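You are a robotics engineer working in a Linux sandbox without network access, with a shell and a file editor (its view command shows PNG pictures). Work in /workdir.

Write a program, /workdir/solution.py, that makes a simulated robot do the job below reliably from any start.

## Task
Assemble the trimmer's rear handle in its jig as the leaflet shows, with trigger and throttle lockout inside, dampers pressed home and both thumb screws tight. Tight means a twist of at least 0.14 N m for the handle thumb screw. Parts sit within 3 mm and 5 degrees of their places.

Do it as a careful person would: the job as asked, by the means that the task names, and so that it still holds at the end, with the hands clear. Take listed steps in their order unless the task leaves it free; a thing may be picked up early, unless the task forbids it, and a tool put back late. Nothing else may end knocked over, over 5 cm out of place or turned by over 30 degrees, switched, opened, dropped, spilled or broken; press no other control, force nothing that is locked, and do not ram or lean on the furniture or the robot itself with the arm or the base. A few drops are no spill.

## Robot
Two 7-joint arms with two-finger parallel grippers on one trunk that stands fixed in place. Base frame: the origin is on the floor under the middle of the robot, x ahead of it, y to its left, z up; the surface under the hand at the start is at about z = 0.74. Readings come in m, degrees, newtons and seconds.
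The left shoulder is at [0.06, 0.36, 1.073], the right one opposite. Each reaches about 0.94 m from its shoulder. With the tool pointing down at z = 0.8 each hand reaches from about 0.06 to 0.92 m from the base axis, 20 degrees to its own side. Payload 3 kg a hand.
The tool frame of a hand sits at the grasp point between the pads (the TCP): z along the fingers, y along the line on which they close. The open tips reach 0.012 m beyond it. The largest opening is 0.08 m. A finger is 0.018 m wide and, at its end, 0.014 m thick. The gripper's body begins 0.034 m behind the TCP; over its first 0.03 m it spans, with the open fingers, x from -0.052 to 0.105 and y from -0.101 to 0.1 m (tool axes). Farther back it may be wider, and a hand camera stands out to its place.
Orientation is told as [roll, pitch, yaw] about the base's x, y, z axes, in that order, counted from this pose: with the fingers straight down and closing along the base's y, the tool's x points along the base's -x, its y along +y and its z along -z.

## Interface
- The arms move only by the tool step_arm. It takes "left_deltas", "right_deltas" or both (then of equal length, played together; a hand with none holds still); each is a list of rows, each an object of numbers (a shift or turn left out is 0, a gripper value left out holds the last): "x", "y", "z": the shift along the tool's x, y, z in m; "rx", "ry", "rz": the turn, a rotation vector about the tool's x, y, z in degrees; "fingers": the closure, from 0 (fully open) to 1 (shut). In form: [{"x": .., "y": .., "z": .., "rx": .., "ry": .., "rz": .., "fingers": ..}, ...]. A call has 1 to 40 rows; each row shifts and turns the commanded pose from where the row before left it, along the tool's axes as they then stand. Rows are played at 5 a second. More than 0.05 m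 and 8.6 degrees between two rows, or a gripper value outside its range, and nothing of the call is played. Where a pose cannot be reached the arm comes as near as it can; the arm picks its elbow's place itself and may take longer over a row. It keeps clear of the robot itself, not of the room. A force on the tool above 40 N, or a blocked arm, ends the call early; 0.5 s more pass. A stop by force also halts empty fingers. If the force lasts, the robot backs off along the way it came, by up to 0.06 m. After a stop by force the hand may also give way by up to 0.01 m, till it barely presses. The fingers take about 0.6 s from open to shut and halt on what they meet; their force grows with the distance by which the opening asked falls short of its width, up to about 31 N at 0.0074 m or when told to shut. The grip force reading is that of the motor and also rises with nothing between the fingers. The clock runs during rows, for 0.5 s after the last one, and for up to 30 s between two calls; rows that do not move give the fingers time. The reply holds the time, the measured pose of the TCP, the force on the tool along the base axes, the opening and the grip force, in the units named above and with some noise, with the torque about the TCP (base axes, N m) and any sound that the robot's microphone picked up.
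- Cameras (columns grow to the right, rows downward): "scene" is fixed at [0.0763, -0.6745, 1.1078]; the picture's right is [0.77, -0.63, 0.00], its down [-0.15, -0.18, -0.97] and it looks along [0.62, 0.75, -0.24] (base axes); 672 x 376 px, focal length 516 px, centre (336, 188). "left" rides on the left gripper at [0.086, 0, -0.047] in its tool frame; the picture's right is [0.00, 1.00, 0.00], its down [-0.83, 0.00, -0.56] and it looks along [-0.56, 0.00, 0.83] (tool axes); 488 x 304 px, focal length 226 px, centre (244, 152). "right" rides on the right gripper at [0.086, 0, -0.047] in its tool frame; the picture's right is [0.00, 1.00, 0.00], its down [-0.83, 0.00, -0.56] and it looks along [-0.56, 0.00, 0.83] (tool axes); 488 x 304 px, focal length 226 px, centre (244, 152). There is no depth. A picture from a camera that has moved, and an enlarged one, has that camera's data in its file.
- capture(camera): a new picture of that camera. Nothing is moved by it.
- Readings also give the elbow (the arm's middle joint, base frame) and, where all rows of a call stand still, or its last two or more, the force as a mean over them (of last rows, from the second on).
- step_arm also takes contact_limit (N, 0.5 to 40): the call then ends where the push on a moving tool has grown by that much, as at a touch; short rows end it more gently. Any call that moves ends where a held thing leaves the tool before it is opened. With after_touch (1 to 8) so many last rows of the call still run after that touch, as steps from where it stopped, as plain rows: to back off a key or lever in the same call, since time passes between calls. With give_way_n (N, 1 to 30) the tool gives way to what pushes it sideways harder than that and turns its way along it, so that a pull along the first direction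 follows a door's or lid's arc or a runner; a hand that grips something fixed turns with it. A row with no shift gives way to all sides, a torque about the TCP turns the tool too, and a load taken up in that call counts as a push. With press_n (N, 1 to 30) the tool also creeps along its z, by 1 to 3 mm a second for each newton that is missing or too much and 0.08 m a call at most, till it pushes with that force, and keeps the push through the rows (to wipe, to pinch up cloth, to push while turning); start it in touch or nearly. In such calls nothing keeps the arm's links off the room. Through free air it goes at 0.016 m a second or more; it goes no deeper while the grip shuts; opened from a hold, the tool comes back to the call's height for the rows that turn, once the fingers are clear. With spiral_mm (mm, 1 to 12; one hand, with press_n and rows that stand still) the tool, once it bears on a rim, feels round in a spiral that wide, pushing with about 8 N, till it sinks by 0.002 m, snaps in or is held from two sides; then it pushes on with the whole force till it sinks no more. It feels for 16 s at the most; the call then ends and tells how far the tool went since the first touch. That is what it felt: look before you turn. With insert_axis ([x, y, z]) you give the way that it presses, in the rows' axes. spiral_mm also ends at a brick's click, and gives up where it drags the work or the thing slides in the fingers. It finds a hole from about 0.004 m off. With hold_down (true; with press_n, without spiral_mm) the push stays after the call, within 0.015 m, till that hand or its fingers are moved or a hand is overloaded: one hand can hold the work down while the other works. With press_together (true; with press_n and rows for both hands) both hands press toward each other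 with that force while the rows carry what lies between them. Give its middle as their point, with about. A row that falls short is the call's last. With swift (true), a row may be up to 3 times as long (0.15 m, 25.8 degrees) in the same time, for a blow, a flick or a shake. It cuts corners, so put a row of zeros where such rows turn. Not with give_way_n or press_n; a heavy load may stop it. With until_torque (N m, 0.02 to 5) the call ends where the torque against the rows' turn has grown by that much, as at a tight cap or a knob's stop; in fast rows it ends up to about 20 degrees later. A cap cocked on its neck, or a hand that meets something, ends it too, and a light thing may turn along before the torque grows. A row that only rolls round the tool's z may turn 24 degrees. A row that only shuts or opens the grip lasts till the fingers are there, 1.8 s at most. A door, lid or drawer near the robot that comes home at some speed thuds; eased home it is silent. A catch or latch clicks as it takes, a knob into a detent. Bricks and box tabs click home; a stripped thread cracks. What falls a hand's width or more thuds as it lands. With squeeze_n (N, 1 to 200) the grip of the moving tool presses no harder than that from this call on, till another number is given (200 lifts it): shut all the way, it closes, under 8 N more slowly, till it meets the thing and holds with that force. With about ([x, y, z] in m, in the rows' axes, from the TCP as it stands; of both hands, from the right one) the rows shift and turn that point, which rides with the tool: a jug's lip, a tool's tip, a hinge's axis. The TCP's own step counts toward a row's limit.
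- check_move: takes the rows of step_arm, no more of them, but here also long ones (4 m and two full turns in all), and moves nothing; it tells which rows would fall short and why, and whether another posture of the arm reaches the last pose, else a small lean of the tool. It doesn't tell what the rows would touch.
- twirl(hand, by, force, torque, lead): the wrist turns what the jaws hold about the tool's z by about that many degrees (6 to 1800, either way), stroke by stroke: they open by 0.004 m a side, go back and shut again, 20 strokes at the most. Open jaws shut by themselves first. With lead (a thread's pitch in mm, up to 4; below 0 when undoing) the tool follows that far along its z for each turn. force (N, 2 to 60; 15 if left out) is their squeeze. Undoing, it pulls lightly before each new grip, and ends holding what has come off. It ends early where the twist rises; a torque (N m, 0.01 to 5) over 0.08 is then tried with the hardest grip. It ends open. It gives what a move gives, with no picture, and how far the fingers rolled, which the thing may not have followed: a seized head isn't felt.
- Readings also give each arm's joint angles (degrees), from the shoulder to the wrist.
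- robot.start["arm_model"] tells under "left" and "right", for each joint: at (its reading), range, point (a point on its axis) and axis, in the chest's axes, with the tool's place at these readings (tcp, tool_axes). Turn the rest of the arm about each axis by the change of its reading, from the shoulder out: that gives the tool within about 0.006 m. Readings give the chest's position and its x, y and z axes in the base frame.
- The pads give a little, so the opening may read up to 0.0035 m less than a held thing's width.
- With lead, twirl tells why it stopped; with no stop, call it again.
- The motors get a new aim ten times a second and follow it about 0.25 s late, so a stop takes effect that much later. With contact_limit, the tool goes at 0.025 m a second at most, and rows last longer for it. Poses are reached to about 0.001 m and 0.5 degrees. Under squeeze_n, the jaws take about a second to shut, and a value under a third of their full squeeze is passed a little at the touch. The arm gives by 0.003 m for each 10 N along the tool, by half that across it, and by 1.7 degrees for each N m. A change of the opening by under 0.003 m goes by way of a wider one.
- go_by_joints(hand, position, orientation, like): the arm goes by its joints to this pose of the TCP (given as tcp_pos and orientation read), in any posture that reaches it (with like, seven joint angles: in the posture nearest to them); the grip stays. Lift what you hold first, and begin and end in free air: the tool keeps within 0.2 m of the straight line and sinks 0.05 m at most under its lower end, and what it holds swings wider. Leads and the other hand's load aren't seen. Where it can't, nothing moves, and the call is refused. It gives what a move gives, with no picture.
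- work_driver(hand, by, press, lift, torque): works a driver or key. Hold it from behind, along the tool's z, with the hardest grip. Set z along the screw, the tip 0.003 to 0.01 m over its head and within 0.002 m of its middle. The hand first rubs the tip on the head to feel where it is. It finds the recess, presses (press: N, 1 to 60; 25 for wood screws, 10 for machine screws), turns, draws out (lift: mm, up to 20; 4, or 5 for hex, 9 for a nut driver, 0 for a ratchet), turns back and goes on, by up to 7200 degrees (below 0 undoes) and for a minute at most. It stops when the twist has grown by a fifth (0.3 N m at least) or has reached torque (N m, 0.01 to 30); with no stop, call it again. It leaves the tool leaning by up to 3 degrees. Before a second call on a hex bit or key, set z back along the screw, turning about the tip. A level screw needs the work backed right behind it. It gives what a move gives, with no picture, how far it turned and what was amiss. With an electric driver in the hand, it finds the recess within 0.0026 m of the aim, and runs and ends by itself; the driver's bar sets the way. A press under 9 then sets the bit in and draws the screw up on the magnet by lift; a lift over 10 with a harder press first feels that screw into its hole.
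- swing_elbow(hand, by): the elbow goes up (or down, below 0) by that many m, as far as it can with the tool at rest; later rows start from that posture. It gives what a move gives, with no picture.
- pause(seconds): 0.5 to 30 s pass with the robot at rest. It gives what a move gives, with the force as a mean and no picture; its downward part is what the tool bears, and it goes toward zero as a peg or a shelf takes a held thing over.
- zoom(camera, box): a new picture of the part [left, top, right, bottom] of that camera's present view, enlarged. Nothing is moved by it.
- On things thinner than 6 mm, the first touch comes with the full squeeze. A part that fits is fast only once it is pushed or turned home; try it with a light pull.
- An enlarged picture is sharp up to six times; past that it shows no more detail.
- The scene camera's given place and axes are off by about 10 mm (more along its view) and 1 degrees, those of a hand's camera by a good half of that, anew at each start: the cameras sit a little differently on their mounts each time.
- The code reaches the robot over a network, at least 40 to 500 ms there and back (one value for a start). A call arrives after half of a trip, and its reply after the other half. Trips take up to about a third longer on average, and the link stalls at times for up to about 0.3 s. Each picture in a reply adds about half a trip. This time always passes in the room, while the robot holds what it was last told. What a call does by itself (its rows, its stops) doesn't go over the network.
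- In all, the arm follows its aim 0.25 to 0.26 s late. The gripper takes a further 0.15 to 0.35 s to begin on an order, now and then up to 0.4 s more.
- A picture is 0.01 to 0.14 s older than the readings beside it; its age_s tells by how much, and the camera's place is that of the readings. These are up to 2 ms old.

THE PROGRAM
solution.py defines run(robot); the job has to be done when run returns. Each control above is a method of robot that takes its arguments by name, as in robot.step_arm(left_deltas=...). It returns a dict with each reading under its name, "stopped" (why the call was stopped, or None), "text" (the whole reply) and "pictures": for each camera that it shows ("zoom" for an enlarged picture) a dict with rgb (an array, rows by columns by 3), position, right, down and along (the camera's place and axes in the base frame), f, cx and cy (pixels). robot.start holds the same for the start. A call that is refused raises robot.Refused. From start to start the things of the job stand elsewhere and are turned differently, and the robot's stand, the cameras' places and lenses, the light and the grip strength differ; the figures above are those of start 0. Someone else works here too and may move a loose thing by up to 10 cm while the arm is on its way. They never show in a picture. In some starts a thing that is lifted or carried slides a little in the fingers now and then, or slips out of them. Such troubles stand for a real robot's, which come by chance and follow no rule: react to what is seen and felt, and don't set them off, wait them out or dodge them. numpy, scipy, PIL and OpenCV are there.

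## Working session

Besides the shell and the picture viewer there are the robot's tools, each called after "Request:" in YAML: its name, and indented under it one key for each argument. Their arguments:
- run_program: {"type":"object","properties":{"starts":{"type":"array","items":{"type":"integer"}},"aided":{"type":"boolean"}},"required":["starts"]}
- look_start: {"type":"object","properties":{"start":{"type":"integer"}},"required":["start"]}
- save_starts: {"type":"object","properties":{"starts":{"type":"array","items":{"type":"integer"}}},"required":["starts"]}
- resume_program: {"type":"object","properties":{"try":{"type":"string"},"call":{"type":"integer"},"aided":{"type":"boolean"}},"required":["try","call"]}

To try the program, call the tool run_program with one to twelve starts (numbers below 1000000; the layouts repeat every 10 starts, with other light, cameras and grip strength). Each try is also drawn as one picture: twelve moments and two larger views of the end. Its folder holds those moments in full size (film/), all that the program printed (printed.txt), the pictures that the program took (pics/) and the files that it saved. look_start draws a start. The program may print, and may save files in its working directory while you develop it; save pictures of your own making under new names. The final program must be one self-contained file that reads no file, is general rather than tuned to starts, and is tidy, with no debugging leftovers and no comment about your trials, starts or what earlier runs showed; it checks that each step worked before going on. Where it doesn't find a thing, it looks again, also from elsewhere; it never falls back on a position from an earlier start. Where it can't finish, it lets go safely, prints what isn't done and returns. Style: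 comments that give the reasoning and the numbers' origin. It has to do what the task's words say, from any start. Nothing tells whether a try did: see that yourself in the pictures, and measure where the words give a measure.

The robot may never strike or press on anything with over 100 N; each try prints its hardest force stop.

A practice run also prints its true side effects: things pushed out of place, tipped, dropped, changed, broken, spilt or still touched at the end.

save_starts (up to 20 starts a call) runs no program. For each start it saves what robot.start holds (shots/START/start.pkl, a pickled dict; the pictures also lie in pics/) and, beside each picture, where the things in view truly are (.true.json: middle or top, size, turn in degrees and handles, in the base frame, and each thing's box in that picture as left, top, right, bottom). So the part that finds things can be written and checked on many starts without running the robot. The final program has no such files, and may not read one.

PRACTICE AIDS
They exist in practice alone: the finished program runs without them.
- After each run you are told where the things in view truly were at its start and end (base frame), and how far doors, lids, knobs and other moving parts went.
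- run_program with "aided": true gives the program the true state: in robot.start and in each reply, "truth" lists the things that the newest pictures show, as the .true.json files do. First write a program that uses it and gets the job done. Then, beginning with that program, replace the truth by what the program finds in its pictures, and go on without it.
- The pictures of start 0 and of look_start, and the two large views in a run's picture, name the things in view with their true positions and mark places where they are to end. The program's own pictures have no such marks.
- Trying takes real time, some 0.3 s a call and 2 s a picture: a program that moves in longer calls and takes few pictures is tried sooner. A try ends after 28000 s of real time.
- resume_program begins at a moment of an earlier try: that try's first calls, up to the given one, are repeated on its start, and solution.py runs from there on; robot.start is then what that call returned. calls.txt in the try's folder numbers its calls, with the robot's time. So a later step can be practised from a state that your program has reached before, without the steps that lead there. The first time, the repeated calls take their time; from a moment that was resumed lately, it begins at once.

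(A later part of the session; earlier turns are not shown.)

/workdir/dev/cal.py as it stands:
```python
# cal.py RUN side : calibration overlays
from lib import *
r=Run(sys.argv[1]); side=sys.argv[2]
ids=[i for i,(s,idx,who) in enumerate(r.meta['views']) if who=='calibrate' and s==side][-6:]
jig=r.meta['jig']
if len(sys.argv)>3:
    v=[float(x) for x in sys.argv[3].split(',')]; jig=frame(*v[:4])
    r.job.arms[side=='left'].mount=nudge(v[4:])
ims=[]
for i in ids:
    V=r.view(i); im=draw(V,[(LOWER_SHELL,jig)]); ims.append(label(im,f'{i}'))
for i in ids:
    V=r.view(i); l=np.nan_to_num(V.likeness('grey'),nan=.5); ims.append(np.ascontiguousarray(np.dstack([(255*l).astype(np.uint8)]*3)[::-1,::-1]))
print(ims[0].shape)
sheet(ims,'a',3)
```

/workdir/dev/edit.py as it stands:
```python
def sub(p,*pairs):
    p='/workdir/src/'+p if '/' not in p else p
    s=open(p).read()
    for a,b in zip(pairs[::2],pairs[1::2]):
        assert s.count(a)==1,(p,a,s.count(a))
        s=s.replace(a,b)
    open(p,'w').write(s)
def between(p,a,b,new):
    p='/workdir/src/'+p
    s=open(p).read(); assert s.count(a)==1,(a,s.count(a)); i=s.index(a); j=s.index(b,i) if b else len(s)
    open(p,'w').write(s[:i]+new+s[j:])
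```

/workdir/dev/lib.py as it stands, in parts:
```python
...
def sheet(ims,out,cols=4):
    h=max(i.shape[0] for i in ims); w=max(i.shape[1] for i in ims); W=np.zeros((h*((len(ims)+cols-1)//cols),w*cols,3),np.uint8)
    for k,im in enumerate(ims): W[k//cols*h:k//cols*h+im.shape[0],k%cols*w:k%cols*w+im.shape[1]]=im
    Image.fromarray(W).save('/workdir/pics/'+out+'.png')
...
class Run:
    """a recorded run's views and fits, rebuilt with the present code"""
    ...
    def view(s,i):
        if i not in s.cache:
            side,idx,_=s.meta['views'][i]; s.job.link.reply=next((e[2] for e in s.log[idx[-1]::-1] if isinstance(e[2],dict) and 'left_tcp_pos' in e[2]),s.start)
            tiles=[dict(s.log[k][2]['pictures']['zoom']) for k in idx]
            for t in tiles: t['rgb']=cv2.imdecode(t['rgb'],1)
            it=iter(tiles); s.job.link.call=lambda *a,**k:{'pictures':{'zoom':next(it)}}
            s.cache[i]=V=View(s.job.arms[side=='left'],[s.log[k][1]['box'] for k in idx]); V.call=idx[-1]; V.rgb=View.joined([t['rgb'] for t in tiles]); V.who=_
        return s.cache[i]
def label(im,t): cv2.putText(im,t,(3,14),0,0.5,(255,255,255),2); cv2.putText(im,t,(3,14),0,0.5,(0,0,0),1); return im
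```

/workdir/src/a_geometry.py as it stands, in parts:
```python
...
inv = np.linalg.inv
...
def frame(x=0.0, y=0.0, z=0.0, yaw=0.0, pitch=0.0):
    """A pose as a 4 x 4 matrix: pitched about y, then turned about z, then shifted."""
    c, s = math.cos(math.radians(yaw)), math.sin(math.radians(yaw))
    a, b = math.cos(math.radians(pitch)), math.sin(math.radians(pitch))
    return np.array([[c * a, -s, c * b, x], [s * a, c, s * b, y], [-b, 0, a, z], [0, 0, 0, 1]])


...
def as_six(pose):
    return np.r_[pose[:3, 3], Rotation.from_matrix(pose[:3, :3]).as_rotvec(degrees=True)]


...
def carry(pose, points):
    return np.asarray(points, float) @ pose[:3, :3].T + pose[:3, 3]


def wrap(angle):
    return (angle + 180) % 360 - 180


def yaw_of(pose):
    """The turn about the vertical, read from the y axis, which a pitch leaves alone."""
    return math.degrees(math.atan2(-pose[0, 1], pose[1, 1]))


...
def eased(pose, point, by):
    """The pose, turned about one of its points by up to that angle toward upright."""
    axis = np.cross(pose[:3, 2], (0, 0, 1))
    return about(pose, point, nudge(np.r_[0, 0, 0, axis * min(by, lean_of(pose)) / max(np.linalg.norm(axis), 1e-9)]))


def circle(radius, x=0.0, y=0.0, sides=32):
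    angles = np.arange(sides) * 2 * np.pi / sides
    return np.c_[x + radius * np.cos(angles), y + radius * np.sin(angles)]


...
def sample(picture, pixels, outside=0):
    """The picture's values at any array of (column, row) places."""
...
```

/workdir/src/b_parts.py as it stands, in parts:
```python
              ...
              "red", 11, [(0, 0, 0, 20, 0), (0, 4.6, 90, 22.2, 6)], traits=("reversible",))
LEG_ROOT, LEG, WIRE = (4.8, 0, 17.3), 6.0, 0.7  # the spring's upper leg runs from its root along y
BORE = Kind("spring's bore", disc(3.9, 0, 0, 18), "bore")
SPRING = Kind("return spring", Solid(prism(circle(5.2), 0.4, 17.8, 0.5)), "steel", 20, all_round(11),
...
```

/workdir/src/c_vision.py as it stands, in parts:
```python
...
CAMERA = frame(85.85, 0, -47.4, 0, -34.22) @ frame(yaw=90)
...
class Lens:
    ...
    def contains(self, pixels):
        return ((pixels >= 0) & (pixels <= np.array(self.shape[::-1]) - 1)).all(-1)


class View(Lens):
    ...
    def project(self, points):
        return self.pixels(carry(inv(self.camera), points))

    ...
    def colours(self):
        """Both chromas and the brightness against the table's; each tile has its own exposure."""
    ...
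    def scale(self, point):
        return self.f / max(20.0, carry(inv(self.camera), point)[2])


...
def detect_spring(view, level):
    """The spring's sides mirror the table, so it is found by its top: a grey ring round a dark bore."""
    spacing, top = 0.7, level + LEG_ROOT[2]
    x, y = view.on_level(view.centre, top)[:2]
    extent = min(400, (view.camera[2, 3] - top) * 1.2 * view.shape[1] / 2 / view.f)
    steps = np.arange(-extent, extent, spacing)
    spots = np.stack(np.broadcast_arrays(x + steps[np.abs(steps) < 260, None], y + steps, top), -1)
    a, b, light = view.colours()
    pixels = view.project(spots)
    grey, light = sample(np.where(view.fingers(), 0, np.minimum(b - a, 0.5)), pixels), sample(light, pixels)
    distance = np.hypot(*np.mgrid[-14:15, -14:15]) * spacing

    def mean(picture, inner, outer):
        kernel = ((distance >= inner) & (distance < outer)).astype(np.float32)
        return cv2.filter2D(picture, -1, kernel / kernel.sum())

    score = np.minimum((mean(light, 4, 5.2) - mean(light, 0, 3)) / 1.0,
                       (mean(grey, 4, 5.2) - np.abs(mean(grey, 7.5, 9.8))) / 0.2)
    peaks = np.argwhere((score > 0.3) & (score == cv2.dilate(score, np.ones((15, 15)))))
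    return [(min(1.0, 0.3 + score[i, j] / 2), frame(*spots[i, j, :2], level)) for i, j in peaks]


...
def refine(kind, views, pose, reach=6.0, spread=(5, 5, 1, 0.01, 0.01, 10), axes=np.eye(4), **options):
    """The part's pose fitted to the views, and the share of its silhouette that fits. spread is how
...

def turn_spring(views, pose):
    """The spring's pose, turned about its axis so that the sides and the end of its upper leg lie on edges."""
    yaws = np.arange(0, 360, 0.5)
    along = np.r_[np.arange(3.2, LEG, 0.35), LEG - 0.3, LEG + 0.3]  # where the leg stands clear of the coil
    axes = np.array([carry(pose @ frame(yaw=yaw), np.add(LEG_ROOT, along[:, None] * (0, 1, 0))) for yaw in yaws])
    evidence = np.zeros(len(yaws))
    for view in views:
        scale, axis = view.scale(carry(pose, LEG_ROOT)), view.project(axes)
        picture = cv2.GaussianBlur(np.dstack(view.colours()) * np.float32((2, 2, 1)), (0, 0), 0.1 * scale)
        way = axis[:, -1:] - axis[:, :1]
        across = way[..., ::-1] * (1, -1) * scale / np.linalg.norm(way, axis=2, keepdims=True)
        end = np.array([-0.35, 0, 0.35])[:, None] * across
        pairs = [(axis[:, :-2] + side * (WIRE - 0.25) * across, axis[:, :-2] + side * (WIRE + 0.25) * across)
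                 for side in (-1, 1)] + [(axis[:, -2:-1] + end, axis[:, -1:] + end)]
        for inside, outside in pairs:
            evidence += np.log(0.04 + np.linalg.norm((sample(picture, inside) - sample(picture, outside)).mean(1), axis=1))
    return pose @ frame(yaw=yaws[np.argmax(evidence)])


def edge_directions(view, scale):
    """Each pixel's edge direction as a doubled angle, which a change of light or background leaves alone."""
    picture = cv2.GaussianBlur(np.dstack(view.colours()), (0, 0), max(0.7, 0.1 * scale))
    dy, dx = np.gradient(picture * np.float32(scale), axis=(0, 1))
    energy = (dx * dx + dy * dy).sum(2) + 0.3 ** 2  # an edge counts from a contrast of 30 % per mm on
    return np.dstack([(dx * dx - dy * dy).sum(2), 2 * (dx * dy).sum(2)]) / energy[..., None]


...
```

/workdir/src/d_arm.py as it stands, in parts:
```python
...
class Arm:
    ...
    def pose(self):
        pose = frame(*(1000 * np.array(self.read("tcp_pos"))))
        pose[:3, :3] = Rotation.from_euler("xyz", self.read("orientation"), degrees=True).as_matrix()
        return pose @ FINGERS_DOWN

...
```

```bash
cd /workdir/dev; cat > t22.py <<'E'
from lib import *
for run in '017_start1 017_start3 017_start5 017_start6 017_start7 017_start8 017_start9'.split():
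    r=Run(run); out={'left':[],'right':[]}
    for i,(side,idx,who) in enumerate(r.meta['views']):
        rep=next(e[2] for e in r.log[idx[-1]::-1] if isinstance(e[2],dict) and 'left_tcp_pos' in e[2]); r.job.link.reply=rep
        arm=r.job.arms[side=='left']; t=r.log[idx[0]][2]['pictures']['zoom']
        T=np.eye(4); T[:3,:3]=np.array([t['right'],t['down'],t['along']]).T; T[:3,3]=1000*np.array(t['position'])
        D=T@inv(arm.pose@CAMERA)
        out[side].append(np.r_[T[:3,3]-carry(arm.pose,CAMERA[:3,3]),as_six(D)[3:],as_six(inv(arm.pose@CAMERA)@T)[3:]])
    a=np.array(out['right']); print(run,len(a),'mean',a.mean(0).round(2),'sd',a.std(0).round(2))
    ys=[]
    for f in r.fits:
        if f[6]=='take' and f[0] in('damper','cable guide','return spring','thumb screw') and f[5][1]>0.5:
            V=r.view(f[1][0]); ys.append(V.arm.side[0]+str(carry(inv(V.tool)@f[5][0],(0,0,14))[1].round(2)))
    print('   y in hand',ys)
print(t.keys(),t['position'],t['right'],t['age_s'])
E
python3 t22.py
```

```text
017_start1 98 mean [-0.06 -1.04  1.22  0.    0.02 -0.05 -0.   -0.01  0.05] sd [0.18 0.14 0.18 0.03 0.03 0.03 0.03 0.03 0.03]
   y in hand ['r-0.08', 'r0.09', 'r-0.41', 'r0.8', 'r-0.69', 'r-0.67', 'r-0.64']
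017_start3 101 mean [-0.86 -1.06  1.51  0.01 -0.05  0.    0.01 -0.01 -0.01] sd [0.19 0.19 0.19 0.03 0.03 0.04 0.05 0.04 0.04]
   y in hand ['r0.07', 'r-0.14', 'r-0.18', 'r-0.04', 'r-0.02']
017_start5 54 mean [ 0.62  1.33  1.66 -0.06 -0.03 -0.01  0.03  0.02  0.01] sd [0.19 0.27 0.2  0.03 0.04 0.04 0.06 0.05 0.04]
   y in hand ['r-0.23', 'r-0.33', 'r-0.36']
017_start6 188 mean [ 1.07  0.5   1.32  0.01 -0.04 -0.02  0.01 -0.02  0.01] sd [0.17 0.17 0.17 0.03 0.03 0.03 0.04 0.03 0.03]
   y in hand ['r0.06', 'r0.25', 'r0.14', 'r0.27', 'r0.1']
017_start7 141 mean [ 0.33  1.53  1.75  0.08  0.07  0.01 -0.05  0.    0.01] sd [0.17 0.2  0.24 0.03 0.03 0.04 0.06 0.07 0.05]
   y in hand ['r-0.14', 'r-0.11', 'r-0.09', 'r0.19', 'r-0.33', 'r-0.05']
017_start8 109 mean [-1.02 -0.55  1.27 -0.06 -0.01  0.03  0.02  0.04 -0.02] sd [0.17 0.21 0.18 0.03 0.04 0.04 0.05 0.04 0.05]
   y in hand ['r-0.01', 'r-0.01', 'r-0.0', 'r0.12', 'l-0.03']
017_start9 79 mean [-1.32  0.32  1.45  0.12  0.01 -0.06 -0.02 -0.06  0.05] sd [0.17 0.19 0.21 0.03 0.03 0.03 0.07 0.08 0.05]
   y in hand ['r0.19', 'r0.11', 'r0.14', 'r0.58']
dict_keys(['position', 'right', 'down', 'along', 'f', 'cx', 'cy', 'age_s', 'rgb']) [0.4772 0.5294 0.9011] [0.2433 0.97   0.0015] 0.116
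```

```bash
cd /workdir/dev; cat > t23.py <<'E'
from lib import *
for run in '017_start3 017_start5 017_start6 017_start7 017_start8 017_start9'.split():
    r=Run(run)
    for f in [f for f in r.fits if f[6]=='measure_spring' and len(f[1])==2][:4]:
        ps=[];ys=[]
        for v in f[1]:
            V=r.view(v); p,s=refine(BORE,[V],f[5][0],2,(2,2,0.01,0.01,0.01,0.01)); ps.append(p[:2,3]); ys.append(round(yaw_of(turn_spring([V],p)),1))
        T=next(t for e in r.log[V.call::-1] if isinstance(e[2],dict) for t in e[2].get('truth',[]) if 'return' in t['name'])
        print(run,V.arm.side[0],V.call,ps[0].round(2),(ps[1]-ps[0]).round(2),round(s,2),ys,T['yaw'],T['centre'],[round(yaw_of(r.view(v).tool)) for v in f[1]])
E
python3 t23.py; python3 cal.py 017_start8 right
```

```text
017_start3 r 226 [ 883.07 -135.98] [0.14 0.72] 1.0 [-110.5, -110.5] -112.0 [0.884, -0.136, 0.749] [-165, 135]
017_start3 r 246 [ 882.91 -135.93] [0.21 0.32] 1.0 [-110.7, -110.7] -112.0 [0.884, -0.136, 0.749] [-165, 135]
017_start3 r 274 [ 798.51 -154.88] [0.55 0.68] 0.9 [-86.4, -85.4] -87.0 [0.799, -0.155, 0.765] [-165, 106]
017_start5 l 228 [883.77  61.95] [-0.17 -0.12] 0.93 [140.0, 140.0] 138.0 [0.884, 0.062, 0.749] [160, -155]
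017_start5 l 232 [883.82  61.85] [-0.01 -0.13] 0.94 [140.0, 140.0] 138.0 [0.884, 0.062, 0.749] [160, -155]
017_start5 l 236 [883.76  61.95] [-0.18 -0.28] 0.94 [140.5, 140.0] 138.0 [0.884, 0.062, 0.749] [160, -155]
017_start5 l 240 [883.61  61.66] [0.17 0.12] 0.94 [141.0, 140.0] 138.0 [0.884, 0.062, 0.749] [160, -155]
017_start6 r 294 [ 772.56 -384.65] [0.19 0.26] 0.98 [-123.0, -122.5] -124.0 [0.773, -0.385, 0.749] [178, 88]
017_start6 r 323 [ 798.   -153.92] [0.24 0.55] 1.0 [-82.4, -81.9] -84.0 [0.798, -0.154, 0.765] [-165, 106]
017_start6 r 327 [ 798.07 -154.04] [0.25 0.85] 1.0 [-81.9, -81.9] -84.0 [0.798, -0.154, 0.765] [-164, 106]
017_start7 r 170 [ 904.03 -337.66] [-0.1  0.5] 0.94 [-149.0, -148.5] -150.0 [0.904, -0.338, 0.749] [-179, 121]
017_start7 r 226 [ 591.78 -240.81] [0.12 0.5 ] 0.96 [176.0, 176.0] 175.0 [0.592, -0.241, 0.749] [-168, 103]
017_start7 r 246 [ 591.62 -240.83] [0.43 0.54] 0.97 [175.7, 175.7] 175.0 [0.592, -0.241, 0.749] [-167, 103]
017_start7 r 266 [ 591.65 -240.86] [0.33 0.49] 0.96 [176.1, 175.6] 175.0 [0.592, -0.241, 0.749] [-167, 103]
017_start8 l 267 [886.93  84.  ] [ 0.07 -0.46] 0.97 [-92.5, -92.0] -93.0 [0.888, 0.084, 0.749] [162, -154]
017_start8 r 290 [590.16 -81.1 ] [0.13 0.81] 0.97 [-87.2, -86.7] -88.0 [0.591, -0.081, 0.749] [-152, 118]
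017_start8 r 310 [589.8  -81.25] [0.38 0.89] 0.97 [-87.1, -87.1] -88.0 [0.591, -0.081, 0.749] [-152, 118]
017_start8 r 330 [590.09 -81.28] [0.24 0.81] 0.97 [-86.9, -86.9] -88.0 [0.591, -0.081, 0.749] [-152, 118]
017_start9 l 200 [686.08  97.27] [-0.21 -0.76] 0.52 [-139.0, -131.5] -144.0 [0.687, 0.097, 0.749] [157, -113]
017_start9 l 220 [686.23  97.47] [ 0.34 -0.72] 0.71 [-138.5, -138.0] -144.0 [0.687, 0.097, 0.749] [157, -113]
017_start9 l 240 [686.01  97.25] [ 0.45 -0.56] 0.8 [-138.8, -139.8] -144.0 [0.687, 0.097, 0.749] [158, -113]
017_start9 l 260 [686.03  96.9 ] [0.59 0.08] 0.77 [-139.7, -139.2] -144.0 [0.687, 0.097, 0.749] [157, -113]
(304, 488, 3)
```

View /workdir/pics/a.png

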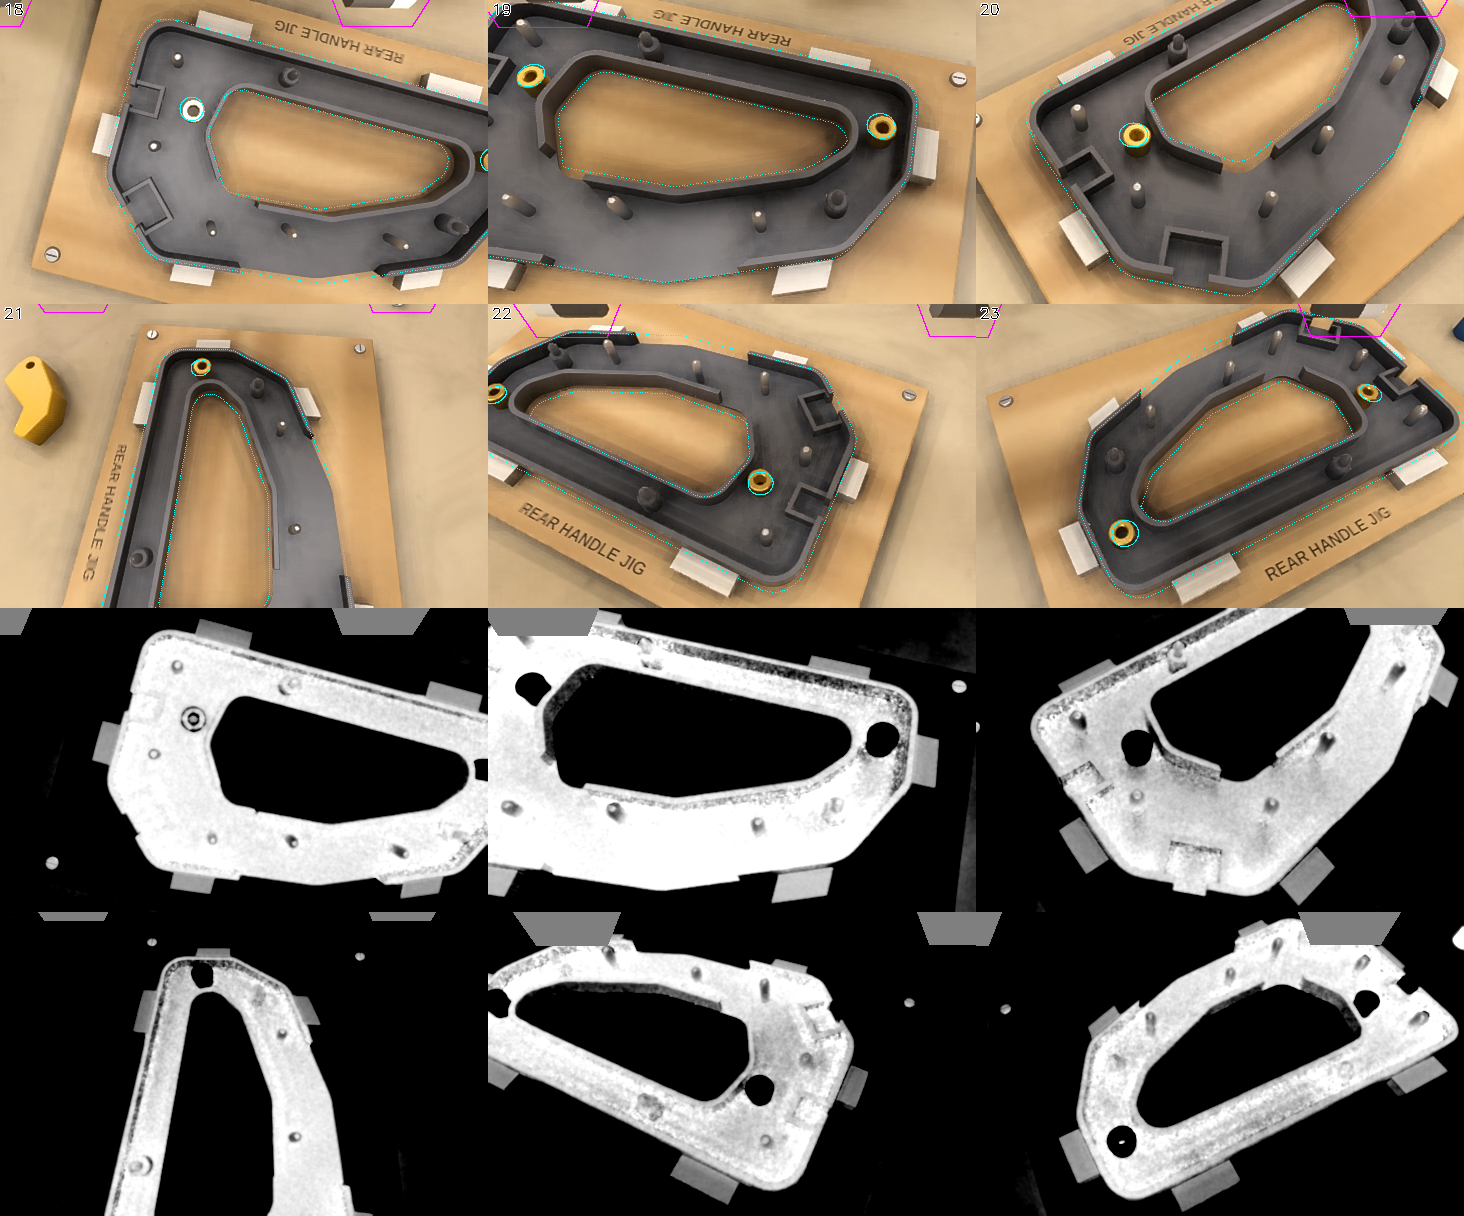

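```bash
cd /workdir/dev; cat > t24.py <<'E'
from lib import *
ims=[]
for run,k in (('017_start9',0),('017_start5',0),('017_start8',1),('017_start6',1)):
    r=Run(run)
    f=[f for f in r.fits if f[6]=='measure_spring' and len(f[1])==2][k]
    for v in f[1]:
        V=r.view(v); c=V.project(carry(f[5][0],(0,0,17.5))); h=int(10*V.scale(f[5][0][:3,3]))
        x,y=c.round().astype(int); ims.append(cv2.resize(V.rgb[max(0,y-h):y+h,x-h:x+h],(440,440),interpolation=cv2.INTER_CUBIC))
sheet(ims,'a',4)
E
python3 t24.py
```

```text
(no output)
```

View /workdir/pics/a.png

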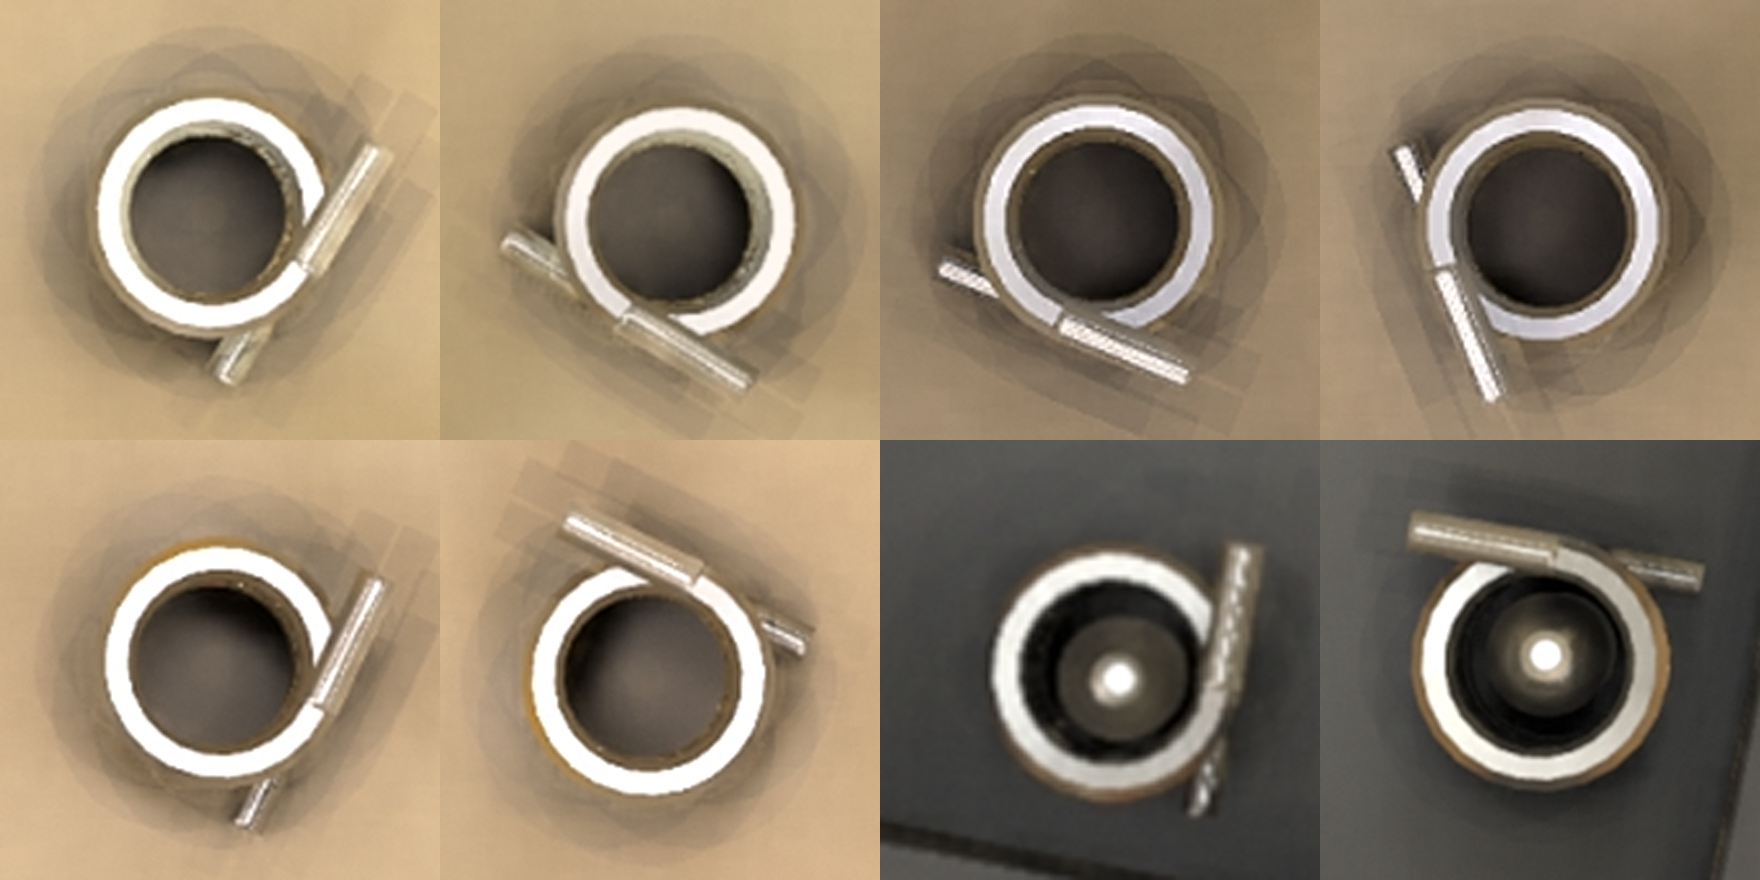

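```bash
cd /workdir/dev; cat > /tmp/e.py <<'E'
from edit import *
between('c_vision.py','def turn_spring(','def edge_directions','''def spring_from_above(views, pose):
    """The upright spring's pose from pictures straight down its bore, and how plainly they show it. Its
    top turn mirrors the ceiling as a white ring, and its upper leg as a white line along a tangent."""
    steps, yaws = np.arange(-140, 141) / 10, np.arange(0, 360, 0.5)
    spots = carry(pose, np.stack(np.broadcast_arrays(steps[:, None], steps, SPRING_TOP), -1))
    radius = np.hypot(*np.mgrid[-60:61, -60:61]) / 10
    inside, ring, outside = (((radius > COIL + a) & (radius < COIL + b)).astype(np.float32)
                             for a, b in ((-1.2, -0.7), (-0.4, 0.4), (0.7, 1.2)))
    kernel = ring / ring.sum() - (inside / inside.sum() + outside / outside.sum()) / 2
    # Lines along the leg where it stands clear of the coil: beside it, on it and beside it, for each yaw.
    leg = np.stack(np.broadcast_arrays(COIL + np.array([-0.6, 0, 0.6])[:, None], np.arange(2.8, LEG, 0.3)), -1)
    legs = np.array([leg @ frame(yaw=yaw)[:2, :2].T for yaw in yaws])
    centres, contrasts, evidence = [], [], np.zeros(len(yaws))
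    for view in views:
        _, b, light = view.colours()
        white = sample(light + b, view.project(spots))
        _, contrast, _, at = cv2.minMaxLoc(cv2.filter2D(white, -1, kernel)[80:-80, 80:-80])
        centres.append(steps[np.array(at[::-1]) + 80])
        contrasts.append(contrast)
        left, middle, right = sample(cv2.GaussianBlur(white, (0, 0), 1.5), (legs + centres[-1] - steps[0])[..., ::-1] * 10).swapaxes(0, 1)
        evidence += np.log(0.05 + (2 * middle - left - right).clip(0)).sum(1)
    return pose @ frame(*np.mean(centres, 0), 0, yaws[np.argmax(evidence)]), min(contrasts)


''')
sub('b_parts.py','''LEG_ROOT, LEG, WIRE = (4.8, 0, 17.3), 6.0, 0.7  # the spring's upper leg runs from its root along y
''','''COIL, SPRING_TOP, LEG = 4.8, 17.5, 6.0  # the spring's upper leg leaves the coil's radius on x, and runs along y
''')
sub('c_vision.py','level + LEG_ROOT[2]','level + SPRING_TOP')
E
PYTHONPATH=. python3 /tmp/e.py; cat > t23.py <<'E'
from lib import *
for run in '017_start3 017_start5 017_start6 017_start7 017_start8 017_start9'.split():
    r=Run(run)
    for f in [f for f in r.fits if f[6]=='measure_spring' and len(f[1])==2][:3]:
        Vs=[r.view(v) for v in f[1]]; p0=eased(f[2],(0,0,9),180)
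        T=next(t for e in r.log[Vs[0].call::-1] if isinstance(e[2],dict) for t in e[2].get('truth',[]) if 'return' in t['name'])
        out=[spring_from_above(v,p0) for v in ([Vs[0]],[Vs[1]],Vs)]
        print(run,Vs[0].arm.side[0],Vs[0].call,[round(wrap(yaw_of(p)-T['yaw']),1) for p,c in out],round(out[2][1],2),(out[1][0]-out[0][0])[:2,3].round(2),'empty',round(spring_from_above(Vs,frame(0,18,0)@p0)[1],2))
E
python3 t23.py
```

```text
017_start3 r 224 [11.5, 8.5, 10.0] 0.39 [0.1 0.7] empty 0.01
017_start3 r 244 [11.3, 8.3, 9.3] 0.38 [0.12 0.39] empty 0.01
017_start3 r 271 [9.1, 8.1, 8.6] 0.38 [0.4 0.8] empty 0.04
017_start5 l 226 [6.5, 7.0, 6.5] 0.44 [-0.2 -0.1] empty 0.01
017_start5 l 230 [5.5, 7.0, 6.0] 0.43 [0. 0.] empty 0.02
017_start5 l 234 [5.5, 6.5, 6.0] 0.43 [-0.19 -0.23] empty 0.02
017_start6 r 291 [10.0, 9.0, 9.5] 0.49 [0.3 0.3] empty 0.0
017_start6 r 321 [10.6, 8.6, 9.6] 0.56 [0.  0.6] empty 0.02
017_start6 r 325 [10.1, 9.6, 10.1] 0.57 [0.21 0.83] empty 0.02
017_start7 r 168 [9.5, 11.0, 10.0] 0.35 [-0.1  0.4] empty 0.01
017_start7 r 224 [5.0, 6.0, 5.5] 0.42 [0.03 0.64] empty 0.04
017_start7 r 244 [4.7, 5.2, 4.7] 0.42 [0.4  0.59] empty 0.03
017_start8 l 265 [10.0, 10.5, 10.0] 0.38 [ 0.  -0.5] empty 0.01
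017_start8 r 288 [11.3, 8.3, 9.8] 0.31 [-0.2  1.1] empty 0.0
017_start8 r 308 [8.9, 8.9, 8.9] 0.33 [0.4 0.9] empty 0.01
017_start9 l 198 [14.5, 15.5, 15.0] 0.27 [-0.1 -0.3] empty 0.01
017_start9 l 218 [14.0, 15.0, 14.5] 0.3 [ 0.01 -0.36] empty 0.01
017_start9 l 238 [14.2, 14.2, 14.2] 0.3 [ 0.2  -0.46] empty 0.01
```

```bash
cd /workdir/dev; cat > /tmp/e.py <<'E'
from edit import *
between('c_vision.py','def spring_from_above(','def edge_directions','''def spring_from_above(views, pose):
    """The upright spring's pose from pictures straight down its bore, and how plainly they show it. Its
    top turn mirrors the ceiling as a white ring; its yaw puts the upper leg's sides and end on edges."""
    steps, yaws = np.arange(-140, 141) / 10, np.arange(0, 360, 0.5)
    spots = carry(pose, np.stack(np.broadcast_arrays(steps, steps[:, None], SPRING_TOP), -1))
    radius = np.hypot(*np.mgrid[-60:61, -60:61]) / 10
    inside, ring, outside = (((radius > COIL + a) & (radius < COIL + b)).astype(np.float32)
                             for a, b in ((-1.2, -0.7), (-0.4, 0.4), (0.7, 1.2)))
    kernel = ring / ring.sum() - (inside / inside.sum() + outside / outside.sum()) / 2
    # For each of the three edges, a row of points just on the leg and one just beside it.
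    along, across = np.linspace(3.2, LEG - 0.3, 8), np.linspace(-0.35, 0.35, 8)
    rows = [[np.broadcast_arrays(COIL + side * (WIRE + off), along) for off in (-0.25, 0.25)] for side in (-1, 1)]
    rows = np.moveaxis(rows + [[np.broadcast_arrays(COIL + across, LEG + off) for off in (-0.3, 0.3)]], 2, -1)
    rows = np.array([rows @ frame(yaw=yaw)[:2, :2].T for yaw in yaws])
    centres, contrasts, evidence = [], [], np.zeros(len(yaws))
    for view in views:
        picture = cv2.GaussianBlur(sample(np.dstack(view.colours()), view.project(spots)), (0, 0), 1)
        _, contrast, _, at = cv2.minMaxLoc(cv2.filter2D(picture[..., 1:].sum(2), -1, kernel)[80:-80, 80:-80])
        centres.append(steps[np.add(at, 80)])
        contrasts.append(contrast)
        on, beside = np.moveaxis(sample(picture, 10 * (rows + centres[-1] - steps[0])).mean(3) * (2, 2, 1), 2, 0)
        evidence += np.log(0.04 + np.linalg.norm(on - beside, axis=2)).sum(1)
    return pose @ frame(*np.mean(centres, 0), 0, yaws[np.argmax(evidence)]), min(contrasts)


''')
sub('b_parts.py','''COIL, SPRING_TOP, LEG = 4.8, 17.5, 6.0  # the spring's upper leg leaves the coil's radius on x, and runs along y
''','''COIL, WIRE, LEG, SPRING_TOP = 4.8, 0.7, 6.0, 17.5  # the spring's upper leg leaves the coil on x, and runs along y
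''')
E
PYTHONPATH=. python3 /tmp/e.py; python3 t23.py
```

```text
017_start3 r 224 [6.5, 6.5, 6.5] 0.38 [0.1 0.7] empty 0.01
017_start3 r 244 [6.8, 6.8, 6.8] 0.37 [0.12 0.39] empty 0.01
017_start3 r 271 [5.1, 5.6, 5.6] 0.38 [0.4 0.8] empty 0.04
017_start5 l 226 [-108.0, 1.0, 9.5] 0.44 [-0.2 -0.1] empty 0.01
017_start5 l 230 [-108.5, 1.0, 9.0] 0.42 [0. 0.] empty 0.02
017_start5 l 234 [8.5, 1.0, 0.5] 0.43 [-0.19 -0.23] empty 0.02
017_start6 r 291 [7.0, 6.5, 7.0] 0.48 [0.3 0.3] empty 0.0
017_start6 r 321 [6.6, 6.6, 6.6] 0.54 [0.1 0.6] empty 0.02
017_start6 r 325 [6.6, 5.6, 6.6] 0.56 [0.2  0.93] empty 0.02
017_start7 r 168 [7.0, 12.5, 7.5] 0.35 [-0.1  0.4] empty 0.01
017_start7 r 224 [-10.5, -10.5, -10.5] 0.41 [0.1  0.57] empty 0.04
017_start7 r 244 [-100.3, -9.3, -103.8] 0.4 [0.32 0.65] empty 0.03
017_start8 l 265 [8.5, 7.0, 7.0] 0.37 [-0.1 -0.5] empty 0.01
017_start8 r 288 [6.8, 6.8, 6.8] 0.31 [0.  0.9] empty 0.0
017_start8 r 308 [7.4, 6.9, 7.4] 0.32 [0.4 0.9] empty 0.01
017_start9 l 198 [12.0, 14.0, 12.5] 0.26 [-0.1 -0.3] empty 0.01
017_start9 l 218 [10.5, 13.0, 11.0] 0.29 [ 0.05 -0.5 ] empty 0.01
017_start9 l 238 [11.2, 12.2, 11.7] 0.29 [ 0.2  -0.46] empty 0.01
```

```bash
cd /workdir/dev; cat > t24.py <<'E'
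from lib import *
ims=[]
for run,k in (('017_start9',0),('017_start5',0),('017_start7',1),('017_start6',1)):
    r=Run(run)
    f=[f for f in r.fits if f[6]=='measure_spring' and len(f[1])==2][k]
    for v in f[1]:
        V=r.view(v); p,_=spring_from_above([V],eased(f[2],(0,0,9),180))
        T=next(t for e in r.log[V.call::-1] if isinstance(e[2],dict) for t in e[2].get('truth',[]) if 'return' in t['name'])
        P=frame(*p[:3,3],T['yaw']); st=np.arange(-220,220)/22
        im=sample(V.rgb,V.project(carry(P,np.stack(np.broadcast_arrays(st,-st[:,None],17.5),-1))))
        for rad in (4.1,5.5): cv2.circle(im,(220,220),int(rad*22),(255,0,0),1)
        for x in range(-10,11): cv2.line(im,(220+22*x,215),(220+22*x,225),(0,0,255),1); cv2.line(im,(215,220+22*x),(225,220+22*x),(0,0,255),1)
        cv2.rectangle(im,(220+90,220),(220+121,220-132),(0,160,0),1)
        ims.append(im)
sheet(ims,'a',4)
E
python3 t24.py
```

```text
(no output)
```

View /workdir/pics/a.png

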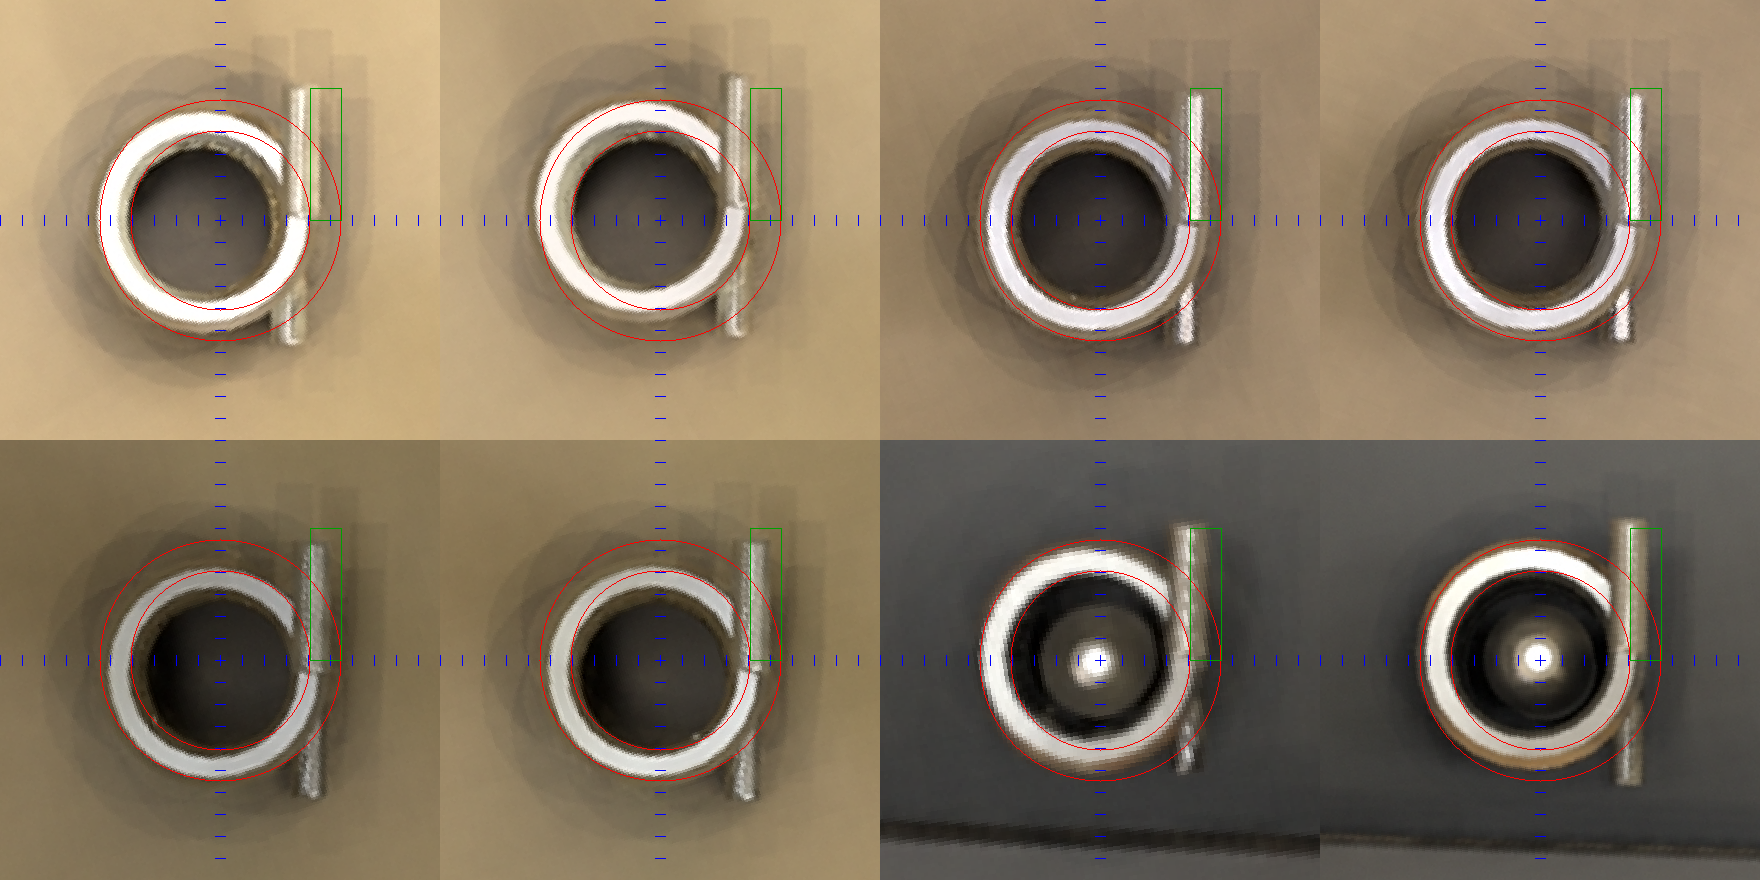

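```bash
cd /workdir/dev; sed -i 's/^COIL, WIRE, LEG, SPRING_TOP = 4.8, 0.7, 6.0, 17.5/COIL, WIRE, LEG, SPRING_TOP = 4.4, 0.75, 6.0, 17.5/' ../src/b_parts.py; sed -i 's/((-1.2, -0.7), (-0.4, 0.4), (0.7, 1.2))/((-1.1, -0.6), (-0.4, 0.4), (0.6, 1.1))/' ../src/c_vision.py; python3 t23.py
```

```text
017_start3 r 224 [-2.0, -2.0, -2.0] 0.93 [0.1 0.7] empty 0.01
017_start3 r 244 [-2.2, -2.7, -2.2] 0.91 [0.21 0.34] empty 0.01
017_start3 r 271 [-1.4, -1.9, -1.4] 0.95 [0.6 0.9] empty 0.03
017_start5 l 226 [-1.5, -1.5, -1.5] 0.96 [-0.2 -0.1] empty 0.01
017_start5 l 230 [-2.0, -1.0, -1.5] 0.96 [-0.06 -0.08] empty 0.02
017_start5 l 234 [-1.0, -1.0, -1.0] 0.97 [-0.26 -0.31] empty 0.02
017_start6 r 291 [-2.5, -3.0, -2.5] 1.13 [0.2 0.3] empty 0.0
017_start6 r 321 [-1.9, -1.9, -1.9] 1.19 [0.3 0.6] empty 0.01
017_start6 r 325 [-1.9, -1.4, -1.4] 1.15 [0.21 0.83] empty 0.02
017_start7 r 168 [-0.5, -1.0, -0.5] 0.96 [0.  0.6] empty 0.01
017_start7 r 224 [-2.0, -1.5, -2.0] 1.07 [0.04 0.5 ] empty 0.01
017_start7 r 244 [-2.3, -1.8, -1.8] 1.05 [0.33 0.51] empty 0.0
017_start8 l 265 [-3.5, -3.0, -3.5] 1.08 [ 0.1 -0.5] empty 0.01
017_start8 r 288 [-3.2, -2.2, -2.7] 0.97 [0.1 0.8] empty 0.0
017_start8 r 308 [-3.1, 1.9, -3.1] 1.0 [0.31 0.87] empty 0.0
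017_start9 l 198 [-1.0, -2.5, -1.5] 0.76 [ 0.4 -0.6] empty 0.01
017_start9 l 218 [-2.0, -2.0, -2.0] 0.78 [ 0.39 -0.71] empty 0.01
017_start9 l 238 [-1.8, -1.8, -1.8] 0.78 [ 0.38 -0.6 ] empty 0.01
```

```bash
cd /workdir/dev; cat > t25.py <<'E'
import lib
from lib import *
D=[]
for run in '017_start3 017_start5 017_start6 017_start7 017_start8 017_start9'.split():
    r=Run(run)
    for f in [f for f in r.fits if f[6]=='measure_spring' and len(f[1])==2][:3]:
        Vs=[r.view(v) for v in f[1]]; p0=eased(f[2],(0,0,9),180)
        T=next(t for e in r.log[Vs[0].call::-1] if isinstance(e[2],dict) for t in e[2].get('truth',[]) if 'return' in t['name'])
        D.append((Vs,p0,T['yaw']))
for c in (4.3,4.4,4.5):
  for w in (0.6,0.7,0.8,0.9):
    lib.COIL,lib.WIRE=c,w
    e=np.array([[wrap(yaw_of(spring_from_above([V],p)[0])-y) for V in Vs] for Vs,p,y in D])
    print(c,w,np.median(e).round(2),e.std().round(2),np.abs(e-np.median(e)).max().round(1))
E
python3 t25.py
```

```text
4.3 0.6 -2.58 0.8 1.9
4.3 0.7 -2.82 1.05 3.7
4.3 0.8 -2.5 1.42 3.3
4.3 0.9 -0.66 17.13 104.3
4.4 0.6 -1.53 0.74 2.0
4.4 0.7 -1.87 0.6 1.4
4.4 0.8 -1.87 1.31 3.7
4.4 0.9 -0.91 17.09 103.6
4.5 0.6 -0.5 0.72 1.7
4.5 0.7 -0.66 0.7 1.7
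4.5 0.8 -0.72 0.8 1.7
4.5 0.9 -0.5 17.0 103.0
```

```bash
cd /workdir/dev; sed -i 's/^COIL, WIRE, LEG, SPRING_TOP = 4.4, 0.75, 6.0, 17.5/COIL, WIRE, LEG, SPRING_TOP = 4.5, 0.65, 6.0, 17.5/' ../src/b_parts.py; cat > t26.py <<'E'
from lib import *
r=Run('017_start9'); ims=[]
P=np.array([741,-79,757.])
for i,(side,idx,who) in enumerate(r.meta['views']):
    if idx[0]>275:
        V=r.view(i); c=V.project(P); s=V.scale(P)
        if V.contains(c) and len(ims)<12:
            h=int(30*s); x,y=c.round().astype(int)
            im=cv2.getRectSubPix(V.rgb,(2*h,2*h),(float(x),float(y)))
            ims.append(label(cv2.resize(im,(330,330),interpolation=cv2.INTER_CUBIC),f'{V.call} {who} {s:.1f}px/mm'))
sheet(ims,'a',6)
E
python3 t26.py; ls ../shots/3/pics ../start0/pics 2>/dev/null | head
```

```text
../shots/3/pics:
000_left.json
000_left.png
000_left.true.json
000_right.json
000_right.png
000_right.true.json
000_scene.json
000_scene.png
000_scene.true.json
```

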